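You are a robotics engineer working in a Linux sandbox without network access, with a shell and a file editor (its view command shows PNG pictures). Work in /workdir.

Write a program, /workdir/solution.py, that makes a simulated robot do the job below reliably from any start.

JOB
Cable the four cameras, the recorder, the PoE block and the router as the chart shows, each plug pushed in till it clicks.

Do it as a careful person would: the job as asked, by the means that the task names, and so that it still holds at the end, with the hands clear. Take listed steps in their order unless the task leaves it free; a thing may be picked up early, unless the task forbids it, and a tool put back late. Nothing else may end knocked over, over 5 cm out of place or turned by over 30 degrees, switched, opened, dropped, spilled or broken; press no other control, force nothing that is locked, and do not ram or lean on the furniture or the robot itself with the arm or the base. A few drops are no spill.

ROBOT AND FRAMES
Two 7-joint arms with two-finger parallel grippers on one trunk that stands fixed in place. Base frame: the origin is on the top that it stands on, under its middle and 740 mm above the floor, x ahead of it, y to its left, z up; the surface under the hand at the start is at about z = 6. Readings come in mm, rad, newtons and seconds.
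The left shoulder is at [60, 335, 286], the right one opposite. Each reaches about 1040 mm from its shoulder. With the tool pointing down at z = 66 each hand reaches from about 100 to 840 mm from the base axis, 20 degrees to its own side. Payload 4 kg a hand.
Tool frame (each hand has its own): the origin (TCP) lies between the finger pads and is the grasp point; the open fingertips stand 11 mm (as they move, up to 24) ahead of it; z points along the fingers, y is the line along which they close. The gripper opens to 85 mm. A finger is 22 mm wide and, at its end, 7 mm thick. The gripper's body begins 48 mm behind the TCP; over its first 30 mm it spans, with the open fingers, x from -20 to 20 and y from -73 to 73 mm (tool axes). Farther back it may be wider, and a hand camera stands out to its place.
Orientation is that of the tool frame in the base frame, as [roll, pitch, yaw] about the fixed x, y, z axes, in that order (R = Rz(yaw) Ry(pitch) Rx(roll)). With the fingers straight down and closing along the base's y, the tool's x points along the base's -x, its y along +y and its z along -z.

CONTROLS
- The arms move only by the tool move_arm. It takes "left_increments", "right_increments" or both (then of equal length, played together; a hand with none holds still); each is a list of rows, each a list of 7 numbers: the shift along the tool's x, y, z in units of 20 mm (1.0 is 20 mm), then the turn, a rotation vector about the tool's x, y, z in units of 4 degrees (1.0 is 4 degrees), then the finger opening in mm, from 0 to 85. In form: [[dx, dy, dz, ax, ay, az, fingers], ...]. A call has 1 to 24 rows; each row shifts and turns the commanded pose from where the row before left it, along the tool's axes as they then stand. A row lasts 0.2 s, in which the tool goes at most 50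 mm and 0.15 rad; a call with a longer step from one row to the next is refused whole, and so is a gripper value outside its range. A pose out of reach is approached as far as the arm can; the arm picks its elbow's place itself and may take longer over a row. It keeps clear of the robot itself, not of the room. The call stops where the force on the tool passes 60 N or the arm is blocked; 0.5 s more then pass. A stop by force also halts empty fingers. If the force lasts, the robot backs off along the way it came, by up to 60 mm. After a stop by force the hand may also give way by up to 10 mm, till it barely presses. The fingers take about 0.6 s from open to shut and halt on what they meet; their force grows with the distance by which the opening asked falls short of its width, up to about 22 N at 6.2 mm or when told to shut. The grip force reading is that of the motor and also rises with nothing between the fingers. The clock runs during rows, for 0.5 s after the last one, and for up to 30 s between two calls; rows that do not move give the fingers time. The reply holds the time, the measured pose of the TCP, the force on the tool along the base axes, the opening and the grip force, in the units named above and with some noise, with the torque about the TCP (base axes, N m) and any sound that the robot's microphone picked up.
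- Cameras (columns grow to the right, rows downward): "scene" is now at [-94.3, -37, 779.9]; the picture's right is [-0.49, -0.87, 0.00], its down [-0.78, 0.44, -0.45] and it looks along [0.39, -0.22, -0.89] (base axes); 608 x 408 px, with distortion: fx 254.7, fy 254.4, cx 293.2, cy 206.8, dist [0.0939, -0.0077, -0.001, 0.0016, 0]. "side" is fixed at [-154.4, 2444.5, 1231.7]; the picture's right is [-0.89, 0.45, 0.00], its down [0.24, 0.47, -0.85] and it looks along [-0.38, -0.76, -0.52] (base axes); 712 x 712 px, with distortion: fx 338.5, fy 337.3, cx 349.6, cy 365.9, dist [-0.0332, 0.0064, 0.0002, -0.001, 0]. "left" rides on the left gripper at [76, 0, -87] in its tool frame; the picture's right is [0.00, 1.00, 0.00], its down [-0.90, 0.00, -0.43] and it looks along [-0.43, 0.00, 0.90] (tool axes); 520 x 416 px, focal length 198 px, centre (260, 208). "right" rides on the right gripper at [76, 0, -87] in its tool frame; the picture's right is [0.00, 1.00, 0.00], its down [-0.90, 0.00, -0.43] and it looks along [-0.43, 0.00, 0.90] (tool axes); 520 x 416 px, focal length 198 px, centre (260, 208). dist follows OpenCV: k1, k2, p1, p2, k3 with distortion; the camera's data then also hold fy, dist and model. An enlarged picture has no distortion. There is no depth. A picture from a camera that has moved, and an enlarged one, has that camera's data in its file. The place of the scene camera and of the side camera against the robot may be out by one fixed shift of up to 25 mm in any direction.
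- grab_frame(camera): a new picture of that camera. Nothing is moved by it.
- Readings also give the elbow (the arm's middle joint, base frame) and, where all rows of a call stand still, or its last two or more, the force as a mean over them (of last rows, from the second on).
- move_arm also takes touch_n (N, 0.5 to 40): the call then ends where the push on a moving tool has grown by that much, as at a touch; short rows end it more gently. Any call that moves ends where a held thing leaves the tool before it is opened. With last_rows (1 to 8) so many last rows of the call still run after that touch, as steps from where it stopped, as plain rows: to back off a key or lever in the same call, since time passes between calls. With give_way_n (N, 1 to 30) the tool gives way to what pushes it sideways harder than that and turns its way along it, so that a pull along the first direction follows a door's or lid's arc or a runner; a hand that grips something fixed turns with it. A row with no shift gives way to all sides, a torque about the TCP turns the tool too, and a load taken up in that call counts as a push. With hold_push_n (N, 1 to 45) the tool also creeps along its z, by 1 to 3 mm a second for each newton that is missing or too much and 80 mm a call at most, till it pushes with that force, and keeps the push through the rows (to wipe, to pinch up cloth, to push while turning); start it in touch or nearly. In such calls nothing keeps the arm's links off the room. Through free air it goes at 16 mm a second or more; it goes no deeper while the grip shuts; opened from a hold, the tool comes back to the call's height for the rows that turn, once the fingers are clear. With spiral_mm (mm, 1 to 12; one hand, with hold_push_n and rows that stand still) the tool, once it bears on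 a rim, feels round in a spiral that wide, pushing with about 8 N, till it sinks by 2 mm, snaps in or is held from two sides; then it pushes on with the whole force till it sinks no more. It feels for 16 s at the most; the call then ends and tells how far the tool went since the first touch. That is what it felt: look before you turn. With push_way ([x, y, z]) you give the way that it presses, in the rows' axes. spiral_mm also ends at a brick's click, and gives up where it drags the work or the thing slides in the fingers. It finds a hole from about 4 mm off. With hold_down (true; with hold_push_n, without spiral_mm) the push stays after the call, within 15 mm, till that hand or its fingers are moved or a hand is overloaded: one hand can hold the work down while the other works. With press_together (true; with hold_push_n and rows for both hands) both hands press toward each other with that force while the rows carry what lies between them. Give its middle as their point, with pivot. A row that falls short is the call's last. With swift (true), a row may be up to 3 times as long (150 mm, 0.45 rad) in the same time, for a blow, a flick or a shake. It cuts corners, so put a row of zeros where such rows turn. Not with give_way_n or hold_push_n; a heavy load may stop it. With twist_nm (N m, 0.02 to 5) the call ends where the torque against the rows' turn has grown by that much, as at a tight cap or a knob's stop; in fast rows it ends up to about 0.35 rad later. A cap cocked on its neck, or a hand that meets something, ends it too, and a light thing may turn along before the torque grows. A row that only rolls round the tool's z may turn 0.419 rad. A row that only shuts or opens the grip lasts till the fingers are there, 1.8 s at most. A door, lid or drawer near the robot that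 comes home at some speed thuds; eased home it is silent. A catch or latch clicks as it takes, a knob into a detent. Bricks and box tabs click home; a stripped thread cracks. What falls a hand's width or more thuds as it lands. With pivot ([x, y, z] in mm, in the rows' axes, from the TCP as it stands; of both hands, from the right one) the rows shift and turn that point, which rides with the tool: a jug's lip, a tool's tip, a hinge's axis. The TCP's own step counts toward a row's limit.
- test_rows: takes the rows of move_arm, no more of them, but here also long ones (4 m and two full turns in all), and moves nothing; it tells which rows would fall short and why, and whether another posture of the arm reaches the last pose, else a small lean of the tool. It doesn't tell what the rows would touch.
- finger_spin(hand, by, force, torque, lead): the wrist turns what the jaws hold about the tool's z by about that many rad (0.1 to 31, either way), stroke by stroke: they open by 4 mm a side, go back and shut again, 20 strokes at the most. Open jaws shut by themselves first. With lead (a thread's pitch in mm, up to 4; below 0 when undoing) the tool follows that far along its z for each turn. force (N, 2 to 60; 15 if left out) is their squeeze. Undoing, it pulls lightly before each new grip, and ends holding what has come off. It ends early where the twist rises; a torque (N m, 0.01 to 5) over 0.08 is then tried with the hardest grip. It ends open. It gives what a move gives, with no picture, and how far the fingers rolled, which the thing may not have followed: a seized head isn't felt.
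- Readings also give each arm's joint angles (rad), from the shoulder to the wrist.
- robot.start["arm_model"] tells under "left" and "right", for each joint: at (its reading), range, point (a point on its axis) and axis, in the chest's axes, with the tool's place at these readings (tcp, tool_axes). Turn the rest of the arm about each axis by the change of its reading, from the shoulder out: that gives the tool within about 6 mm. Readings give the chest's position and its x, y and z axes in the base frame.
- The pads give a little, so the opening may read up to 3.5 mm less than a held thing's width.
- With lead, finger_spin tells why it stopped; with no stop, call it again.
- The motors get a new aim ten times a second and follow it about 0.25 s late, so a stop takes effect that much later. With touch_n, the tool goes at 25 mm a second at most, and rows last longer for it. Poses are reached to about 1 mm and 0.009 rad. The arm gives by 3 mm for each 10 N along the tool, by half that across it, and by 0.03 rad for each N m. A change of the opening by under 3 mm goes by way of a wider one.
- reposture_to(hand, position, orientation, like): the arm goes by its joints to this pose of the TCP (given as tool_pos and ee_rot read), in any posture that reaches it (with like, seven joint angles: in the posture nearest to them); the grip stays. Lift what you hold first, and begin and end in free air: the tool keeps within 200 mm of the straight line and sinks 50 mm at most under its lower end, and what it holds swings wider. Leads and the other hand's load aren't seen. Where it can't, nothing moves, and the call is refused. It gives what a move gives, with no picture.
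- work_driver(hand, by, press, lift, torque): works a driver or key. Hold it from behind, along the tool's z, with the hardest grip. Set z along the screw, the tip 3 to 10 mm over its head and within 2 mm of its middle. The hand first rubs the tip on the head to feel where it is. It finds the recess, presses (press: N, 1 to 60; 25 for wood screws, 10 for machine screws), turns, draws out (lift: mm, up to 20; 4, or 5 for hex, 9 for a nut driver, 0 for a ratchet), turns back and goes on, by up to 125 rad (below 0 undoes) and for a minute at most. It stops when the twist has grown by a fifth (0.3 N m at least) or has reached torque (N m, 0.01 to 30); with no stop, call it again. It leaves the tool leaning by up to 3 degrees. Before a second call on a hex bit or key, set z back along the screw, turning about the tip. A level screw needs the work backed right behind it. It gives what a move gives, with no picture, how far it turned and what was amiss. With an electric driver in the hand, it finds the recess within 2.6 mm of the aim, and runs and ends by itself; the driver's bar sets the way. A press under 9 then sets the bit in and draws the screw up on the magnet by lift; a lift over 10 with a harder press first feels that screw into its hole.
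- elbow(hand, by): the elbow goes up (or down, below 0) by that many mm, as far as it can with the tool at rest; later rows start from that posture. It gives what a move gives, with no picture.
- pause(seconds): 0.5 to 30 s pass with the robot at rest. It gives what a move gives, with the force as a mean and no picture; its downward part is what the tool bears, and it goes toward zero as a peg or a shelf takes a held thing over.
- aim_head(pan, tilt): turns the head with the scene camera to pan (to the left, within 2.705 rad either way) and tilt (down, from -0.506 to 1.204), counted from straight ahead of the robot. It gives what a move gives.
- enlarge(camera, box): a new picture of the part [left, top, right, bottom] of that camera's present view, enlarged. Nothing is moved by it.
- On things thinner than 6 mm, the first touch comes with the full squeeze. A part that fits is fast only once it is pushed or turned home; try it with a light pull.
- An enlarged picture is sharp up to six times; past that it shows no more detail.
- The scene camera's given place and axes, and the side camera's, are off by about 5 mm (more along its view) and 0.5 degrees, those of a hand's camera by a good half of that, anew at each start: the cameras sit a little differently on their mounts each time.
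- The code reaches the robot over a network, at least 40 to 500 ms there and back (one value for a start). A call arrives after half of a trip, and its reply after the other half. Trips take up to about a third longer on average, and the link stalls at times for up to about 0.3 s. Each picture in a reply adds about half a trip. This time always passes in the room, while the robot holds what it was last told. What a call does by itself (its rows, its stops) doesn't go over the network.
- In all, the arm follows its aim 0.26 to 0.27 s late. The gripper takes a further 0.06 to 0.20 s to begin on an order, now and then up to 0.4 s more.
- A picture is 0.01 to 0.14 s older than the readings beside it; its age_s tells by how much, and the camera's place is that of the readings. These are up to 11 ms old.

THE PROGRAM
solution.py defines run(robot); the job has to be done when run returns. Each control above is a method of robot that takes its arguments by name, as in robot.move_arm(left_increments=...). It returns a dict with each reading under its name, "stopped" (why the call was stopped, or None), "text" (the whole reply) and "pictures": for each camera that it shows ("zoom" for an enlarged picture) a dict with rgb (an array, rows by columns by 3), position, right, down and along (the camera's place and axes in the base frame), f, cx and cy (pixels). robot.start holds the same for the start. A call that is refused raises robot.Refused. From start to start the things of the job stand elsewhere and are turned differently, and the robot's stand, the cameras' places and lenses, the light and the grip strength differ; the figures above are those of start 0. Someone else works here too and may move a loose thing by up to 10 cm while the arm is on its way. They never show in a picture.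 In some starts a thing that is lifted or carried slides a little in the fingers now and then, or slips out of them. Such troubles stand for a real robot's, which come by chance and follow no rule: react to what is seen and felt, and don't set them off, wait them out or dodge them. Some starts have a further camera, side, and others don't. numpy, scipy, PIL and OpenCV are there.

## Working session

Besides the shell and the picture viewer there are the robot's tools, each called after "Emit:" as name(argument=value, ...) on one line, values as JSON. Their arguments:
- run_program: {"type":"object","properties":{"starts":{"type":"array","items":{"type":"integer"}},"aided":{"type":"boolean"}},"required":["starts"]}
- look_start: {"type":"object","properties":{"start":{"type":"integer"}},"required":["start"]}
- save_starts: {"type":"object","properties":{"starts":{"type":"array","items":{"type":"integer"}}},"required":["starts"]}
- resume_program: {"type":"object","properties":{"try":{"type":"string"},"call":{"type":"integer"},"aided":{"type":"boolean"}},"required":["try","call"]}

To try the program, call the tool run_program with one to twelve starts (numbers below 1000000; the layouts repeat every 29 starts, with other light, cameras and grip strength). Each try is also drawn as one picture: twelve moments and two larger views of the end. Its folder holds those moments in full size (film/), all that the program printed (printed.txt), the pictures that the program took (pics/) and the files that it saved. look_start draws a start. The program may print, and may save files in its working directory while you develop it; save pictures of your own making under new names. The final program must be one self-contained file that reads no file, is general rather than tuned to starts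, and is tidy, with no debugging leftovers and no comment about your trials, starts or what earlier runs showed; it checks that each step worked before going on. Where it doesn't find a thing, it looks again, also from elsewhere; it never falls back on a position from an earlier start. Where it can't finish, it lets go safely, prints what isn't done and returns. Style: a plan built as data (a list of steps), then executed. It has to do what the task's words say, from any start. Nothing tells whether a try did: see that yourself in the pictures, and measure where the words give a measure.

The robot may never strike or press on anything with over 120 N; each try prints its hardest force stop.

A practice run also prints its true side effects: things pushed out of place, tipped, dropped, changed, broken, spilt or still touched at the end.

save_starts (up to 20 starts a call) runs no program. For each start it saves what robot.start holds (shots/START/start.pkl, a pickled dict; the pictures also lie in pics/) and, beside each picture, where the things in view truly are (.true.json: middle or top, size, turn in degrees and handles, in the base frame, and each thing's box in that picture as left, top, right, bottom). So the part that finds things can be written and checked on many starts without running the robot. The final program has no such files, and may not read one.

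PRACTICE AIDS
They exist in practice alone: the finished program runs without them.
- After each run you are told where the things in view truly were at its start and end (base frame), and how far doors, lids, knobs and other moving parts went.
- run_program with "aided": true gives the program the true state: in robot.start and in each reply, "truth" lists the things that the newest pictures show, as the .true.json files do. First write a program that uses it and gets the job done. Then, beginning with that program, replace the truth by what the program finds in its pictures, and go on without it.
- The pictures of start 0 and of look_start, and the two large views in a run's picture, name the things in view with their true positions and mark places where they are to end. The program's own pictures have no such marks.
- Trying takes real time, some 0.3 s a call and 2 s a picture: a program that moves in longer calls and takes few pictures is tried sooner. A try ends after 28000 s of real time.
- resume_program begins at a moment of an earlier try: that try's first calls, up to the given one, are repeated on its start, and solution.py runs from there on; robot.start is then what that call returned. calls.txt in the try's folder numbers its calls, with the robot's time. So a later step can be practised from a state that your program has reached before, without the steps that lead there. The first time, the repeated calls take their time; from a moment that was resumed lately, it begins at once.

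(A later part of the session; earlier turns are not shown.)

```bash
cd /workdir; cat src/a_base.py src/b_pattern.py
```

```text
"""Cables four cameras, a recorder, a PoE block and a router with six patch leads.

The hand cameras find everything. Lengths are in mm and, unless said otherwise, angles in degrees.
A thing's own frame has x along the way a plug goes in, y to the left and z up.
"""
import itertools
import pickle  #dev
import re
import time  #dev
from collections import namedtuple
from contextlib import suppress

import cv2
import numpy as np
from scipy import ndimage
from scipy.optimize import least_squares
from scipy.spatial.distance import cdist
from scipy.spatial.transform import Rotation

X, Y, Z = np.eye(3)
DOWN = np.diag([-1.0, 1.0, -1.0])
LOG = []  #dev
def note(*a):  #dev
    with open('log.txt', 'a') as f:  #dev
        print('%6.1f' % (LOG[0].reply['time'] if LOG else 0), *[np.round(x, 2).tolist() if isinstance(x, (np.ndarray, float, np.floating)) else x for x in a], file=f)  #dev

def keep(view, name, **more):  #dev
    keep.n = getattr(keep, 'n', 0) + 1  #dev
    note('#%d' % keep.n, name)  #dev
    row = LOG[0].row  #dev
    pickle.dump(dict(view.kept, row=row and (row.p, row.R), truth=LOG[0].reply.get('truth'), time=LOG[0].reply['time'], **more), open('%03d_%s.pkl' % (keep.n, name.replace(' ', '')), 'wb'))  #dev


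class Trouble(Exception):
    """A step didn't work; the plan may try it again."""


# ---------------------------------------------------------------- geometry

def turn(axis, degrees):
    return Rotation.from_rotvec(np.radians(degrees) * np.asarray(axis, float)).as_matrix()


def angle_of(R):
    return np.degrees(np.arccos(np.clip((np.trace(R) - 1) / 2, -1, 1)))


def wrapped(degrees):
    return (degrees + 180) % 360 - 180


class Pose:
    def __init__(self, p=(0, 0, 0), R=np.eye(3)):
        self.p, self.R = np.array(p, float), R
    def __repr__(self):  #dev
        return '<%.1f %.1f %.1f | %.1f %.1f %.1f>' % (*self.p, *self.angles)  #dev

    @staticmethod
    def at(p, heading=0.0, dip=0.0, roll=0.0):
        return Pose(p, Rotation.from_euler('ZYX', [heading, dip, roll], degrees=True).as_matrix())

    @property
    def angles(self):
        """Heading, dip (nose down) and roll."""
        R = self.R
        return np.degrees([np.arctan2(R[1, 0], R[0, 0]), -np.arcsin(np.clip(R[2, 0], -1, 1)),
                           np.arctan2(R[2, 1], R[2, 2])])

    @property
    def heading(self):
        return self.angles[0]

    def __mul__(self, other):
        return Pose(self.p + self.R @ other.p, self.R @ other.R)

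    def __call__(self, points):
        return self.p + np.asarray(points, float) @ self.R.T

    def inverse(self):
        return Pose(-self.R.T @ self.p, self.R.T)

    def moved(self, x=0.0, y=0.0, z=0.0):
        """Shifted along the base's axes."""
        return Pose(self.p + [x, y, z], self.R)

    def ahead(self, x=0.0, y=0.0, z=0.0):
        """Shifted along its own axes."""
        return Pose(self([x, y, z]), self.R)

    def at_height(self, z):
        return self.moved(z=z - self.p[2])

    def level(self):
        return Pose.at(self.p, self.heading)

    def between(self, goal, part):
        swing = Rotation.from_matrix(self.R.T @ goal.R).as_rotvec()
        return Pose(self.p + (goal.p - self.p) * part, self.R @ Rotation.from_rotvec(swing * part).as_matrix())

    def nearest_towards(self, goal, pose):
        """The pose on the line to the goal that is nearest to the given one."""
        way = goal.p - self.p
        return self.between(goal, (pose.p - self.p) @ way / max(way @ way, 1e-6))

    def towards(self, goal, mm, degrees):
        """Even steps to the goal, none longer than mm or degrees."""
        swing = Rotation.from_matrix(self.R.T @ goal.R).as_rotvec()
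        n = int(np.ceil(max(np.linalg.norm(goal.p - self.p) / mm, np.degrees(np.linalg.norm(swing)) / degrees, 1e-6)))
        parts = np.arange(1, n + 1) / n
        turns = Rotation.from_rotvec(np.outer(parts, swing)).as_matrix()
        return [Pose(self.p + (goal.p - self.p) * u, self.R @ r) for u, r in zip(parts, turns)]


def hand_at(p, heading=0.0, lean=0.0):
    """The fingers point down, or by lean along the heading; the camera trails behind them."""
    return Pose(p, turn(Z, heading) @ turn(Y, -lean) @ DOWN)


SWIVELS = np.radians(np.arange(-64, 65, 4))   # of the elbow from its top, about the line from shoulder to wrist


def turned_then_bent(turns, bends):
    """Rotations about z and then about the new y, for arrays of angles (rad)."""
    a, b, c, d = np.cos(turns), np.sin(turns), np.cos(bends), np.sin(bends)
    return np.stack([a * c, -b, a * d, b * c, a, b * d, -d, 0 * a, c], -1).reshape(*a.shape, 3, 3)


class Chain:
    """An arm's kinematics, from the robot's own model of it."""

    def __init__(self, model, chest):
        self.at = np.array(model['at'])
        self.low, self.high = np.array(model['range']).T
        self.axes = np.array(model['axis'], float)
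        self.axes /= np.linalg.norm(self.axes, axis=1)[:, None]
        self.points = np.vstack([model['point'], model['tcp']]) + chest
        self.tool = Rotation.from_matrix(np.array(model['tool_axes']).T).as_matrix()
        points, axes, upright = self.forward(np.zeros(7))
        self.signs, self.upright = np.sign(axes.sum(1)), upright.R
        self.shoulder = np.append(points[0, :2], points[1, 2])
        self.lengths = np.diff(points[1::2, 2])
        self.cranks = np.diff(points[0:5:2, 1])   # how far upper arm and forearm are set off sideways

    def forward(self, q):
        """The joints' points and axes, and the tool's pose."""
        R, t, points, axes = np.eye(3), np.zeros(3), [], []
        turns = Rotation.from_rotvec(self.axes * (q - self.at)[:, None]).as_matrix()
        for axis, point, r in zip(self.axes, self.points, turns):
            points.append(R @ point + t)
            axes.append(R @ axis)
            t, R = t + R @ (point - r @ point), R @ r
        points.append(R @ self.points[7] + t)
        return np.array(points), np.array(axes), Pose(points[7], R @ self.tool)

    def postures(self, poses):
        """Joint angles by pose, branch of shoulder and wrist, and swivel; and the elbow's place by pose and swivel."""
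        upper, fore, hand = self.lengths
        turns = np.array([[[pose.R] * len(SWIVELS)] * 2 for pose in poses])
        wrists = aims = np.array([[[pose.p]] for pose in poses]) - hand * turns[..., 2] - self.shoulder
        for _ in range(2):
            span = np.linalg.norm(aims, axis=-1, keepdims=True)
            way = aims / span
            up = (Z - way * way[..., 2:]) / np.linalg.norm(way[..., :2], axis=-1, keepdims=True)
            out = np.cos(SWIVELS)[:, None] * up + np.sin(SWIVELS)[:, None] * np.cross(way, up)
            along = np.clip((span ** 2 + upper ** 2 - fore ** 2) / (2 * span * upper), -1, 1)
            elbows = upper * (way * along + out * np.sqrt(1 - along ** 2))
            q, frames = [], [np.eye(3)]
            for link in (elbows, aims - elbows, turns[..., 2]):
                x, y, z = np.moveaxis((link[..., None] * frames[-1]).sum(-2), -1, 0)
                q += [np.arctan2(y, x), np.arctan2(np.hypot(x, y), z)]
                frames.append(frames[-1] @ turned_then_bent(*q[-2:]))
            aims = wrists - self.cranks[0] * frames[1][..., 1] * [[[1]], [[-1]]] - self.cranks[1] * frames[2][..., 1]
        roll = frames[-1].swapaxes(-1, -2) @ turns @ self.upright.T
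        q = np.stack([*q, np.arctan2(roll[..., 1, 0], roll[..., 0, 0])], -1).repeat(2, axis=1)
        flips = np.array([[[a, 0, a, 0, b, 0, b]] for a in (0, 1) for b in (0, 1)])
        q = (q + np.pi * flips) * np.array([[[1, a, 1, 1, 1, b, 1]] for a in (1, -1) for b in (1, -1)])
        return np.radians(wrapped(np.degrees(q) * self.signs)), self.shoulder + elbows[:, 0]

    def follow(self, q, goal):
        """The posture that the arm comes to by itself when its tool goes to the goal."""
        points, axes, tool = self.forward(q)
        for step in (*tool.towards(goal, 20, 4), goal):
            J = np.vstack([np.cross(axes, points[7] - points[:7]).T / 1000, axes.T])
            miss = np.append((step.p - tool.p) / 1000, Rotation.from_matrix(step.R @ tool.R.T).as_rotvec())
            q = q + J.T @ np.linalg.solve(J @ J.T + 1e-5 * np.eye(6), miss)
            points, axes, tool = self.forward(q)
        return q


# ---------------------------------------------------------------- pictures

CAMERA = Pose([76, 0, -87], np.array([[0, 1, 0], [-0.9028, 0, -0.43], [-0.43, 0, 0.9028]]).T)


def fingertips(opening):
    """How far the fingertips stand ahead of the tool's origin."""
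    return 24.5 - 13.5 * (opening / 85) ** 2


class View:
    """A hand camera's picture, placed in the base frame."""

    def __init__(self, picture, opening, correction=Pose(), shift=np.zeros(3)):
        axes = np.array([picture['right'], picture['down'], picture['along']], float).T
        self.given = Pose(picture['position'], Rotation.from_matrix(axes).as_matrix())
        self.camera = self.given.moved(*shift) * correction
        self.tool = self.given.moved(*shift) * CAMERA.inverse()
        self.picture, self.rgb, self.opening, self.blurred = picture, picture['rgb'], opening, {}
        self.kept = dict(pic=picture, opening=opening, corr=(correction.p, correction.R), shift=shift)  #dev
        self.f, self.centre = picture['f'], np.array([picture['cx'], picture['cy']]) - 0.5

    def project(self, points):
        seen = (points - self.camera.p) @ self.camera.R
        return seen[..., :2] / np.maximum(seen[..., 2:], 1.0) * self.f + self.centre

    def cast(self, point, z):
        """Where a point seems to lie on the level z."""
        ray = point - self.camera.p
        return self.camera.p + ray * (z - self.camera.p[2]) / ray[2]

    def sample(self, image, points):
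        uv = self.project(points).astype(np.float32)
        return cv2.remap(image, uv[..., 0], uv[..., 1], cv2.INTER_LINEAR, borderMode=cv2.BORDER_REPLICATE)

    def shows(self, points):
        """Which points lie in the picture and aren't behind the fingers."""
        uv = self.project(points)
        shown = (uv > 0).all(-1) & (uv < np.array(self.rgb.shape[1::-1]) - 1).all(-1)
        eye = self.tool.inverse()(self.camera.p)
        ray = self.tool.inverse()(points) - eye
        for side in (11.0, -11.0):
            part = (side - eye[0]) / np.minimum(ray[..., 0], -1e-6)
            behind_tip = fingertips(self.opening) + 1 - (eye[2] + part * ray[..., 2])
            beside = np.abs(eye[1] + part * ray[..., 1]) - self.opening / 2
            shown &= (part > 1) | (behind_tip < 0) | (beside > 10 + behind_tip) | ((beside < -1) & (behind_tip < 55))
        return shown

    def logs(self, blur=0.0):
        """Logarithms of red, green and blue: their differences don't depend on the light."""
        blur = round(blur, 1)
        if blur not in self.blurred:
            image = self.rgb.astype(np.float32)
            self.blurred[blur] = np.log((cv2.GaussianBlur(image, (0, 0), blur) if blur else image) + 10)
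        return self.blurred[blur]


class Plan:
    """A picture of a level as seen from above: rows run along x, columns along y."""

    def __init__(self, low, high, z, grain):
        self.low, self.grain = np.array(low, float), grain
        x, y = np.meshgrid(np.arange(low[0], high[0], grain), np.arange(low[1], high[1], grain), indexing='ij')
        self.points = np.stack([x, y, np.full_like(x, z)], -1)

    def value(self, image, points):
        cells = (np.asarray(points)[..., :2] - self.low) / self.grain
        return ndimage.map_coordinates(image.astype(np.float32), np.moveaxis(cells, -1, 0), order=1)

    def of(self, view):
        return view.sample(view.logs(), self.points), view.shows(self.points)


def grid(x, y):
    """Level points, 1 mm apart, over the two ranges."""
    return np.stack(np.meshgrid(np.arange(*x), np.arange(*y), [0]), -1).reshape(-1, 3)


BRIGHT = np.array([1.0, 1.0, 1.0]) / 3
YELLOW = np.array([0.5, 0.5, -1.0])
BLUE = np.array([-1.0, 0.0, 1.0])


class Pattern:
    """The edges of a thing, each with the change of colour that one expects when crossing it inwards."""

    def __init__(self):
        self.points, self.inward, self.facing, self.cues = (np.zeros((0, 3)) for _ in range(4))

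    def edge(self, start, end, inward, facing, cue, spacing):
        n = max(2, round(np.linalg.norm(np.subtract(end, start)) / spacing))
        points = start + np.outer((np.arange(n) + 0.5) / n, np.subtract(end, start))
        self.points = np.vstack([self.points, points])
        self.inward = np.vstack([self.inward, np.tile(inward, (n, 1))])
        self.facing = np.vstack([self.facing, np.tile(facing, (n, 1))])
        self.cues = np.vstack([self.cues, np.tile(cue, (n, 1))])
        return self

    def panel(self, x, y, z, cue, spacing, sides='+-lr'):
        """A rectangle on top (z is a number) or in front (x is a number); the other two are ranges.

        Its sides are l and r along y, and + and - along the other range.
        """
        on_top = np.ndim(z) == 0
        way, facing, span = (X, Z, x) if on_top else (Z, -X, z)
        level = Z * z if on_top else X * x
        for side, value, inward in (('-', span[0], way), ('+', span[1], -way)):
            if side in sides:
                self.edge(level + way * value + Y * y[0], level + way * value + Y * y[1], inward, facing, cue, spacing)
        for side, value, inward in (('r', y[0], Y), ('l', y[1], -Y)):
            if side in sides:
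                self.edge(level + Y * value + way * span[0], level + Y * value + way * span[1], inward, facing, cue, spacing)
        return self

    def scores(self, views, pose, changes, gap):
        """How well the views agree, from -1 to 1, with the pose changed by each (x, y, z, roll, dip, heading)."""
        middle = self.points.mean(0)
        turns = pose.R @ Rotation.from_rotvec(np.radians(changes[:, 3:])).as_matrix()
        middles = pose(middle + changes[:, :3])[:, None]
        total = np.zeros(len(changes))
        for view in views:
            sight = pose.inverse()(view.camera.p) - self.points
            seen = (sight * self.facing).sum(1) > 0.1 * np.linalg.norm(sight, axis=1)
            if not seen.any():
                continue
            pixel = np.linalg.norm(sight, axis=1).mean() / view.f
            image = view.logs(max(0.6, 0.5 * gap / pixel))
            inner, outer = (middles + (self.points - middle + side * gap * self.inward)[seen] @ turns.transpose(0, 2, 1)
                            for side in (1, -1))
            step = ((view.sample(image, inner) - view.sample(image, outer)) * self.cues[seen]).sum(-1)
            total += (step / (np.abs(step) + 0.2) * view.shows(inner)).mean(1)
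        return total / len(views)

    def changed(self, pose, change):
        middle = self.points.mean(0)
        swing = Rotation.from_rotvec(np.radians(change[3:])).as_matrix()
        return pose * Pose(middle + change[:3] - swing @ middle, swing)

    def fit(self, views, pose, ranges, gaps, samples=320):
        """The best pose within the ranges around the given one, and its score; each gap is a finer search."""
        random = np.random.default_rng(0)
        ranges = np.array(ranges, float)
        size = self.points.var(0)
        per_mm = np.append(np.ones(3), np.degrees(1 / np.sqrt(size.sum() - size + 1)))
        changes = random.uniform(-ranges, ranges, (samples * 5, 6))
        for gap in gaps:
            for spread in (0.8, 0.5, 0.3, 0.15):
                best = changes[np.argsort(-self.scores(views, pose, changes, gap))[:samples // 16]]
                noise = random.normal(0, np.minimum(ranges / 2, gap * per_mm) * spread, (samples, 6))
                noise[::16] = 0
                changes = np.clip(np.repeat(best, 16, 0) + noise, -ranges, ranges)
        scores = self.scores(views, pose, changes, gaps[-1])
        best = changes[np.argsort(-scores)[:12]]
        alike = (np.abs(best - best[0]) < gaps[-1] * per_mm).all(1)
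        return self.changed(pose, best[alike].mean(0)), scores.max()

    def edges_seen(self, view, pose, reach):
        """For the points whose edge shows within reach: their indices, pixels, and the edge's normal in mm a pixel."""
        steps = np.linspace(-reach, reach, 25)
        lines = pose(self.points[:, None] + steps[:, None] * self.inward[:, None])
        colours = np.exp(view.sample(view.logs(0.7), lines))
        slopes = np.gradient((colours / colours.mean(1, keepdims=True) * self.cues[:, None]).sum(-1), axis=1)
        weights = np.maximum(slopes - 0.6 * slopes.max(1, keepdims=True), 0) + 1e-9
        offsets = weights @ steps / weights.sum(1)
        sight = pose.inverse()(view.camera.p) - self.points
        good = np.flatnonzero((np.maximum(slopes, 0).sum(1) > 0.12) & (slopes.sum(1) > 0.06) & view.shows(lines[:, 12])
                              & (weights @ steps ** 2 / weights.sum(1) - offsets ** 2 < (reach / 3) ** 2)
                              & ((sight * self.facing).sum(1) > 0.1 * np.linalg.norm(sight, axis=1)))
        points = (self.points + offsets[:, None] * self.inward)[good]
        pixels = view.project(pose(points))
        along = view.project(pose(points + np.cross(self.inward, self.facing)[good])) - pixels
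        normals = along[:, ::-1] * [1, -1] / np.linalg.norm(along, axis=1, keepdims=True)
        return good, pixels, normals * np.linalg.norm(sight[good], axis=1, keepdims=True) / view.f

    def refine(self, views, pose, expected, doubts, reaches=(0.9, 0.5)):
        """Lays the edges on those in the views, weighed against an expected pose with its six doubts.

        Gives the pose, and the share of the edges that agree with it.
        """
        middle = self.points.mean(0)

        def misses(change):
            moved = self.changed(pose, change)
            off = expected.inverse() * moved
            turned = np.degrees(Rotation.from_matrix(off.R).as_rotvec())
            edges = [((view.project(moved(self.points[good])) - pixels) * normals).sum(1) / 0.2
                     for view, (good, pixels, normals) in zip(views, seen)]
            edges = np.concatenate(edges)
            return np.concatenate([np.append(off(middle) - middle, turned) / doubts, edges / (1 + edges ** 2) ** 0.25])

        for reach in reaches:
            seen = [self.edges_seen(view, pose, reach) for view in views]
            result = least_squares(misses, np.zeros(6))
            pose = self.changed(pose, result.x)
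        return pose, (np.abs(result.fun[6:]) < 1).sum() / (len(self.points) * len(views))
```

```bash
cd /workdir; cat src/c_things.py src/c_plugs.py src/c_sockets.py src/e_scene.py
```

```text
# ---------------------------------------------------------------- the things on the bench
# The row of devices has its origin on the bench, under the recorder's port PoE 1.

RECORDER_TOP = 41.2
RECORDER_MARKS = np.array([[3.5, y, RECORDER_TOP] for y in (0, -32, -64, -96, -160)])

ROW = (Pattern()
       .panel((0, 152), (-184, 24), RECORDER_TOP, -BRIGHT, 12)
       .panel((0, 92), (-317, -209), 34.0, BRIGHT, 10)
       .panel((0, 80), (-453, -341), 34.0, BLUE - BRIGHT, 10))

MARKS = Pattern()
for mark in RECORDER_MARKS:
    MARKS.panel((mark[0] - 2.1, mark[0] + 2.1), (mark[1] - 1.6, mark[1] + 1.6), RECORDER_TOP, BRIGHT, 1.0)

PORTS = {'camera A': (0, 204, 14.2), 'recorder PoE 1': (0, 0, 16.2), 'recorder PoE 2': (0, -32, 16.2),
         'recorder PoE 3': (0, -64, 16.2), 'recorder LAN': (0, -160, 16.2), 'router 1': (0, -232, 16.2),
         'router 2': (0, -264, 16.2), 'PoE block uplink': (0, -366, 16.2), 'PoE block 1': (0, -404, 16.2),
         'camera D': (0, -530, 14.2)}
OPENING = Pattern().panel(0, (-6.3, 6.3), (-4.1, 7.0), -BRIGHT, 1.0)

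# What stands about the row and has to be kept clear of: a box's lowest and highest corner, and a radius around it.
FAR = 2000
OBSTACLES = np.array([
    (-FAR, -FAR, -FAR, FAR, -640, FAR, 0),    # side wall
    (340, -FAR, -FAR, FAR, FAR, FAR, 0),      # back wall
    (-FAR, -FAR, -FAR, FAR, FAR, 0, 0),       # bench
    (195, -520, 0, FAR, 0, 360, 0),           # chart
    (183, 26, 74, FAR, 157, 124, 8),          # bullet cameras: bodies and feet
    (200, 18, 0, FAR, 165, 74, 0),
    (65, 204, 0, 65, 204, 15, 43),            # dome camera A: foot, ball and port
    (65, 204, 0, 65, 204, 59, 34),
    (0, 192, 0, 30, 216, 27, 0),
    (65, -530, 0, 65, -530, 15, 43),          # dome camera D
    (65, -530, 0, 65, -530, 59, 34),
    (0, -542, 0, 30, -518, 27, 0),
    (0, -455, 0, 152, 24, 42, 0),             # recorder, router and PoE block
    (20, 385, 0, FAR, FAR, 330, 0),           # the neighbouring job's chart
], float)


def room_at(points):
    """How far points in the row's frame are from the nearest obstacle."""
    points = np.asarray(points)[..., None, :]
    outside = np.maximum(np.maximum(OBSTACLES[:, :3] - points, points - OBSTACLES[:, 3:6]), 0)
    return (np.linalg.norm(outside, axis=-1) - OBSTACLES[:, 6]).min(-1)


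def find_row(views):
    """The row's pose, roughly, from wide views."""
    places = np.array([(x, y, 0, 0, 0, 0) for x in range(250, 560, 6) for y in range(-250, 360, 6)], float)
    best = places[ROW.scores(views, Pose(), places, 8.0).argmax()]
    return ROW.fit(views, Pose(best[:3]), (10, 10, 0, 0, 0, 5), (5.0, 2.5))[0]


def find_marks(view, row, slack):
    """The white marks over the recorder's ports that the view shows, and their pixels."""
    steps = np.arange(-slack, slack + 0.1, 1.1)
    changes = np.array([(x, y, z, 0, 0, 0) for x in steps for y in steps for z in 0.7 * steps[::3]])
    best = changes[np.argsort(-MARKS.scores([view], row, changes, 1.2))[:3]]
    pose, score = max((MARKS.fit([view], MARKS.changed(row, change), (2, 2, 2, 0, 0, 1.5), (1.0, 0.8), 96) for change in best),
                      key=lambda entry: entry[1])
    marks, pixels = [], []
    for mark in RECORDER_MARKS:
        centre = pose(mark)
        for _ in range(2):
            plan = Plan(centre[:2] - 3.2, centre[:2] + 3.25, centre[2], 0.1)
            light = view.sample(view.rgb, plan.points).mean(-1)
            dark, bright = np.percentile(light, [25, 90])
            weight = np.clip((light - dark) / (bright - dark + 1), 0.3, 0.7) - 0.3 + 1e-9
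            centre = np.tensordot(weight, plan.points, 2) / weight.sum()
        if score > 0.6 and bright > 2 * dark and np.linalg.norm(centre - pose(mark)) < 1.2 and view.shows(plan.points).all():
            marks.append(mark)
            pixels.append(view.project(centre))
    note('marks', pose, score, len(marks))  #dev
    return np.reshape(marks, (-1, 3)), np.reshape(pixels, (-1, 2))


def calibrate(views, row):
    """How the camera really sits on its mount, and the row's pose, from views of the recorder's marks."""
    def unpack(v):
        return Pose(v[:3], Rotation.from_rotvec(np.radians(v[3:6])).as_matrix()), Pose.at(v[6:9], v[9])

    def misses(v):
        correction, pose = unpack(v)
        rows = [v[:3] / (3, 3, 5), v[3:6] / 0.3, v[8:9] / 0.2]
        for view, (marks, pixels) in zip(views, sightings):
            view.camera = view.tool * CAMERA * correction
            rows.append((view.project(pose(marks)) - pixels).ravel() / 0.2)
        return np.concatenate(rows)

    values = [0] * 6 + [*row.p, row.heading]
    for slack in (22, 3.3):
        sightings = [find_marks(view, unpack(values)[1], slack) for view in views]
        values = least_squares(misses, values, loss='soft_l1').x
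        miss = np.percentile(np.abs(misses(values)), 90) * 0.2
        note('calibration', values, miss)  #dev
    if miss > 1.2 or sum(len(marks) >= 3 for marks, _ in sightings) < len(views) - 1:
        raise Trouble("the recorder's marks weren't seen well")
    return unpack(values)


# ---------------------------------------------------------------- the leads
# A plug's origin is in its middle.

TIP, SEATED = 22.3, 12.5   # the plug's tip, and how far that goes into a port
BOOT = -3.5                # the middle of the block that the fingers hold

# Each lead's colour against the bench's, as logarithms of red, green and blue, and the cue for its edges.
Colour = namedtuple('Colour', 'tint cue')
COLOURS = {'white': Colour((0.37, 0.34, 0.29), 2 * BRIGHT),
           'black': Colour((-1.0, -1.03, -1.06), -BRIGHT),
           'red': Colour((0.06, -0.78, -0.85), np.array([0.8, -0.4, -0.4])),
           'orange': Colour((0.25, -0.28, -0.79), np.array([0.7, 0.0, -0.7])),
           'pink': Colour((0.33, -0.11, 0.01), np.array([1.6, -1.2, -0.4])),
           'purple': Colour((-0.35, -0.67, -0.14), np.array([0.2, -1.4, 1.2]))}
SHADES = (0, -0.25, -0.45)   # the bench itself, and shadows on it


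def with_latch(pattern, spacing):
    pattern.edge((22.4, -2.6, 5.3), (22.4, 2.6, 5.3), -X, Z, BRIGHT, spacing / 2)
    for side in (1, -1):
        pattern.edge((12.3, side * 2.93, 5.5), (22, side * 2.93, 5.2), -side * Y, Z, BRIGHT, spacing)
        pattern.edge((11.9, side * 1.9, 5.6), (11.9, side * 2.7, 5.6), X, Z, BRIGHT, spacing / 2)
        pattern.edge((3.5, side * 1.6, 7.6), (11.5, side * 1.6, 5.9), -side * Y, Z, BRIGHT, spacing)
    return pattern.edge((2.7, -1.3, 7.6), (2.7, 1.3, 7.6), X, Z, BRIGHT, spacing / 3)


def with_ribs(pattern, cue, spacing):
    for side in (1, -1):
        pattern.edge((-11, side * 5.1, 0), (-22, side * 3.5, 0), -side * Y, Z, cue, spacing)
        pattern.edge((-25, side * 2.35, 0), (-33, side * 2.35, 0), -side * Y, Z, cue, spacing)
    return pattern


def boot_pattern(colour, spacing, half_width=6.6, top=4.8):
    """A plug's coloured part, which looks much the same whichever way up it lies."""
    cue, pattern = COLOURS[colour].cue, Pattern()
    for side in (1, -1):
        pattern.edge((-7.5, side * half_width, top - 1.5), (3, side * half_width, top - 1.5), -side * Y, Z, cue, spacing * 0.7)
        pattern.edge((3.3, side * (half_width - 2), top), (3.3, side * (half_width - 0.6), top), -X, Z, cue, spacing / 4)
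    return with_ribs(pattern, cue, spacing)


def plug_pattern(colour, spacing):
    return with_latch(boot_pattern(colour, spacing), spacing)


def held_pattern(colour):
    """What shows of a plug between the fingers, where its boot lies in their shade."""
    pattern = with_ribs(with_latch(Pattern(), 1.0), COLOURS[colour].cue, 2.5)
    for side in (1, -1):
        pattern.edge((3.3, side * 2.5, 4.8), (3.3, side * 5.0, 4.8), -X, Z, -BRIGHT, 0.6)
    return pattern


def lead_masks(view, plan):
    """Where on the plan each colour shows."""
    logs, shown = plan.of(view)
    coarse = max(1, round(1.5 / plan.grain))
    levels = np.clip((logs[::coarse, ::coarse] - 2.3) * 75, 0, 255).astype(np.uint8)
    bench = cv2.resize(cv2.medianBlur(levels, 41), logs.shape[1::-1]) / 75 + 2.3
    tints = {name: colour.tint for name, colour in COLOURS.items()}
    tints['black'] = np.log(0.28 + 17 / np.exp(bench))   # it stands out less where the bench is dim
    offs = [logs - bench - tint for tint in (*SHADES, *tints.values())]
    misfits = [off.var(-1) / 0.06 ** 2 + off.mean(-1) ** 2 / 0.2 ** 2 for off in offs]
    nearest = np.argmin(misfits, 0)
    masks = {name: (nearest == index) & shown for index, name in enumerate(COLOURS, len(SHADES))}
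    dim = (nearest < len(SHADES)) & (offs[0].mean(-1) < 0.55 * tints['black'].mean(-1))   # its gleams are as light as shadows
    black = ndimage.binary_dilation(masks['black'], iterations=round(3 / plan.grain), mask=dim)
    masks['black'] = black | ndimage.binary_closing(black, iterations=round(2 / plan.grain)) & (nearest < len(SHADES))
    return masks


def find_plugs(view, plan, mask, colour):
    """(score, pose) for each plug of that colour that lies on the plan, the plainest first."""
    solid = ndimage.binary_fill_holes(ndimage.binary_closing(mask, iterations=2))
    width = ndimage.distance_transform_edt(solid) * plan.grain
    peaks = np.argwhere((width == ndimage.maximum_filter(width, round(11 / plan.grain))) & (width > 3.5) & (width < 10))
    pattern, tried, found = plug_pattern(colour, 2.0), [], []
    for peak in sorted(peaks, key=lambda cell: -width[tuple(cell)]):
        middle = plan.points[tuple(peak)]
        if len(tried) == 8 or any(np.linalg.norm(middle - other) < 7 for other in tried):
            continue
        tried.append(middle)
        guesses = [Pose.at(middle, heading).ahead(-BOOT) for heading in range(0, 360, 10)]
        guesses.sort(key=lambda pose: -pattern.scores([view], pose, np.zeros((1, 6)), 2.0)[0])
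        other = next(pose for pose in guesses if abs(wrapped(pose.heading - guesses[0].heading)) > 35)
        found.append(max((pattern.fit([view], guess, (11, 4, 0, 0, 0, 15), (1.8, 1.1), 128)[::-1]
                          for guess in (guesses[0], other)), key=lambda entry: entry[0]))
    plugs = []
    for score, pose in sorted(found, key=lambda entry: -entry[0]):
        flanks = min(plan.value(solid, pose(grid((-8, 1), y))).mean() for y in ((3, 6), (-5, -2)))
        cable = plan.value(solid, pose(grid((-40, -12), (-1, 2)))).mean()
        apart = all((np.abs(other.inverse()(pose(BOOT * X))[:2]) > (36, 8)).any() for _, other in plugs)
        if score > 0.3 and flanks > (0.3 if score > 0.5 else 0.55) and cable > 0.4 and apart:
            plugs.append((score, pose))
    return plugs


# ---------------------------------------------------------------- the bullet cameras' loose sockets
# A socket's origin is in its face, on the line along which a plug goes in.

SOCKETS = {'camera B': 131.5, 'camera C': 51}   # where along the row their cables leave the cameras' feet
FEET, CABLE = 235, 226                          # how far back those are, and how far a socket reaches from there
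SOCKET_AXIS = 8.6
LABEL, BODY = np.array([11.6, 0, 11.2]), np.array([11.6, 0, 1.4])   # their middles
SOCKET = (Pattern()
          .panel((LABEL[0] - 7.5, LABEL[0] + 7.5), (-7.5, 7.5), LABEL[2], YELLOW, 1.2)
          .edge((3, -8, 10.6), (3, 8, 10.6), X, Z, BRIGHT, 1.0))
NOTCH = (Pattern()   # the top of its opening, with the slot for the latch
         .panel(0, (-1.9, 1.9), (5.3, 7.2), -BRIGHT, 0.5, '+lr')
         .edge((0, 3.6, 4.1), (0, 5.5, 4.1), -Z, -X, -BRIGHT, 0.4)
         .edge((0, -3.6, 4.1), (0, -5.5, 4.1), -Z, -X, -BRIGHT, 0.4))


def yellow(tints):
    return (tints @ YELLOW > 0.55) & (tints[..., 0] - tints[..., 1] < 0.33)


def label_mask(view, points):
    return yellow(view.sample(view.logs(), points) - np.median(view.logs(), (0, 1))) & view.shows(points)


def fit_socket(views, pose, ranges, samples):
    """A socket's pose and score; a twisted cable may stand it on an edge."""
    fits = [SOCKET.fit(views, SOCKET.changed(pose, np.array([0, 0, 0, roll, 0, 0])), ranges, (1.5, 0.8), samples)
            for roll in (0, -45, 45)]
    return max(fits, key=lambda fit: fit[1] - abs(fit[0].angles[2]) / 900)


def letter_on(view, socket):
    """B has a bar across its middle, where C is open."""
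    def shade(x, y):
        return view.sample(view.logs(), socket(LABEL + np.stack(np.meshgrid(x, y, [0]), -1)[:, :, 0]))[..., :2].mean()
    paper, stem = shade([-4, 0, 4], [-5.5, 5.5]), shade([-2, 0, 2], [1.6, 2.2])
    note('letter', paper, stem, shade([0, 0.4, 0.8], [-1.4, -0.6, 0.2]))  #dev
    return 'B' if shade([0, 0.4, 0.8], [-1.4, -0.6, 0.2]) < (paper + stem) / 2 else 'C'


def socket_plan(row, z):
    return Plan(row.p[:2] + (-70, -20), row.p[:2] + (200, 182), z, 0.5)


def find_sockets(view, row):
    """The poses of the sockets whose labels show, by their cameras' names."""
    plan = socket_plan(row, SOCKET_AXIS + LABEL[2])
    patches, count = ndimage.label(ndimage.binary_fill_holes(ndimage.binary_closing(label_mask(view, plan.points), iterations=2)))
    found = []
    for index in range(1, count + 1):
        points = plan.points[patches == index]
        if 90 < len(points) * plan.grain ** 2 < 400:
            guesses = [Pose.at(points.mean(0), heading).ahead(*-LABEL) for heading in range(0, 360, 10)]
            guess = max(guesses, key=lambda pose: SOCKET.scores([view], pose, np.zeros((1, 6)), 1.5)[0] + 0.15 * pose.R[0, 0])
            pose, score = fit_socket([view], guess, (2, 2, 0, 22, 0, 12), 128)
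            note('socket', row.inverse() * pose, score)  #dev
            if score > 0.35:
                found.append((score, letter_on(view, pose), Pose.at(pose(LABEL), pose.heading).ahead(*-LABEL)))
    return {f'camera {letter}': pose for _, letter, pose in sorted(found, key=lambda entry: entry[0])}


def find_fallen_socket(views, row, other):
    """The pose of a socket that has rolled onto its side, from its white body and the views' glimpses of its label; or None."""
    plan = socket_plan(row, 15)
    white = lead_masks(views[0], plan)['white'] | label_mask(views[0], plan.points)
    spots = row.inverse()(plan.points)
    white = ndimage.binary_closing(white, iterations=3) & (room_at(spots) > 1) & (spots[..., 0] < 165)
    width = ndimage.distance_transform_edt(white) * plan.grain * (np.linalg.norm(plan.points - other(BODY), axis=-1) > 19)
    if width.max() < 7.8:
        return None
    middle = plan.points[width > width.max() - 0.7].mean(0)
    body = max((Pose.at(middle, heading) for heading in range(-130, 131, 3)),
               key=lambda pose: plan.value(white, pose(grid((13, 32), (-3, 4)))).mean())
    right, left = (sum(label_mask(view, body(grid((-7, 8), y))[None]).sum() for view in views) for y in ((-16, -3), (4, 17)))
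    outwards = 87 - row.inverse()(middle)[1]
    note('fallen', row.inverse() * body, width.max(), right, left)  #dev
    return body.ahead(-BODY[0]).at_height(SOCKET_AXIS) * Pose.at((0, 0, 0), roll=90 * np.sign(right - left or outwards))


# ---------------------------------------------------------------- what lies on the bench

PLAIN = 0.4   # a lower score may not be a plug at all


class Scene:
    """The leads that one view from above shows within a rectangle."""

    def __init__(self, view, row, low, high, grain):
        self.view, self.row, self.plan, self.unions = view, row, Plan(low, high, 5.0, grain), {}
        spots = row.inverse()(self.plan.points)
        self.open = (room_at(spots + 20 * Z) > 2) & (spots[..., 1] > -622) & (spots[..., 1] < 345) & view.shows(self.plan.points)
        self.masks = {name: mask & self.open for name, mask in lead_masks(view, self.plan).items()}
        for colour in ('white', 'black'):   # the bullet cameras' white cables, and their sockets' dark faces
            self.masks[colour] &= (spots[..., 0] < -3) | (spots[..., 1] < -200)
        shaded = self.room(but='black', edges=False) < 8   # the deep shadow beside a lead looks like the black one
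        cores = self.without_specks(self.masks['black'] & ~shaded)
        self.masks['black'] = ndimage.binary_dilation(cores, iterations=round(12 / grain), mask=self.masks['black'])

    def taken(self, colours):
        """Where one of those leads lies."""
        colours, size = frozenset(colours), max(2, round(2 / self.plan.grain))
        if colours not in self.unions:
            self.unions[colours] = ndimage.binary_opening(np.any([self.masks[colour] for colour in colours], 0), np.ones((size, size)))
        return self.unions[colours]

    def without_specks(self, mask):
        patches, _ = ndimage.label(mask, np.ones((3, 3)))
        return mask & (np.bincount(patches.ravel())[patches] * self.plan.grain ** 2 > 150)

    def lead(self, colour):
        return self.without_specks(self.taken([colour]))

    def room(self, but, edges=True):
        """How far each spot is from the other leads, and from the edges of the open bench."""
        return ndimage.distance_transform_edt(~self.taken(set(COLOURS) - {but}) & (self.open | (not edges))) * self.plan.grain

    def covered(self, pose, x, y, but=None):
        """How many square mm of a rectangle about the pose lie on leads."""
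        return self.plan.value(self.taken(set(COLOURS) - {but}), pose(grid(x, y))).sum()

    def is_crossed(self, plug, colour, start):
        """Whether another lead passes a plug from that x on; its clear nose may itself look like a lead, so that is left out."""
        return self.covered(plug, (start, 33), (-13, 14), but=colour) - self.covered(plug, (0, 25), (-8, 9), but=colour) > 15

    def plugs(self, colour):
        """(score, pose) for each plug of that colour that isn't in a port, the plainest first."""
        found = find_plugs(self.view, self.plan, self.masks[colour], colour)
        return [(score, plug) for score, plug in found if not self.in_port(plug)]

    def in_port(self, plug):
        for port in PORTS.values():
            boot = plug.inverse()(self.view.cast(self.row(port - (TIP - SEATED - BOOT) * X), 5)) - BOOT * X
            if -12 < boot[0] < 16 and abs(boot[1]) < 8 and abs(wrapped(plug.heading - self.row.heading)) < 20:
                return True
        bench = np.median(self.view.sample(self.view.logs(), self.plan.points[::10, ::10]), (0, 1))
        label = plug.at_height(SOCKET_AXIS + LABEL[2])(grid((15, 27), (-6, 7)))
        return yellow(self.view.sample(self.view.logs(), label[None]) - bench).mean() > 0.25

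    def is_empty(self, port, colour):
        """Whether the port is in view, and no plug of that colour stands out of it."""
        spots = self.view.cast(port.ahead(-21, 0, 3).p, 5) + grid((-7, 8), (-3, 4))
        return self.plan.value(self.open, spots).min() > 0.5 and self.plan.value(self.masks[colour], spots).mean() < 0.1

    def offset(self, colour, plug):
        """How far to the plug's left the bulk of its lead lies."""
        points = self.plan.points[self.lead(colour)]
        return plug.inverse()(points)[:, 1].sum() / max(1, len(points))

    def cable_ends(self, colour):
        """Poses at the ends of what shows of a lead, facing outwards."""
        points, ends = self.plan.points[self.lead(colour)][::5], []
        outwards = [point - points[np.linalg.norm(points - point, axis=1) < 45].mean(0) for point in points]
        for point, out in sorted(zip(points, outwards), key=lambda entry: -np.linalg.norm(entry[1])):
            if np.linalg.norm(out) > 14 and all(np.linalg.norm(point - end.p) > 35 for end in ends):
                ends.append(Pose.at(point, np.degrees(np.arctan2(out[1], out[0]))))
        return ends

    def lying_on(self, colour):
        """For each other lead, how many square mm of it lie in the breaks of this one."""
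        size = round(12 / self.plan.grain)
        own, bridged = self.lead(colour).astype(np.uint8), np.zeros_like(self.open)
        for heading in range(0, 180, 15):
            reach = np.round(size * turn(Z, heading)[:2, 0]).astype(int)
            line = cv2.line(np.zeros((2 * size + 1,) * 2, np.uint8), (size - reach).tolist(), (size + reach).tolist(), 1)
            bridged |= cv2.morphologyEx(own, cv2.MORPH_CLOSE, line) > 0
        return {other: (bridged & self.lead(other)).sum() * self.plan.grain ** 2 for other in COLOURS if other != colour}

    def trace(self, colour, plug):
        """Poses along the cable behind a plug, 5 mm apart and facing the plug."""
        middle = ndimage.gaussian_filter(self.masks[colour].astype(np.float32), 2 / self.plan.grain)
        poses = [plug.level().ahead(-22)]
        while len(poses) < 24:
            ways = [poses[-1] * Pose.at((0, 0, 0), bend) for bend in (0, -4, 4, -8, 8, -13, 13, -19, 19)]
            scores = [self.plan.value(middle, way(np.outer([-4, -7, -10, -14, -18], X))).mean() for way in ways]
            if max(scores) < 0.2:
                break
            poses.append(ways[np.argmax(scores)].ahead(-5))
        return poses[1:]
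```

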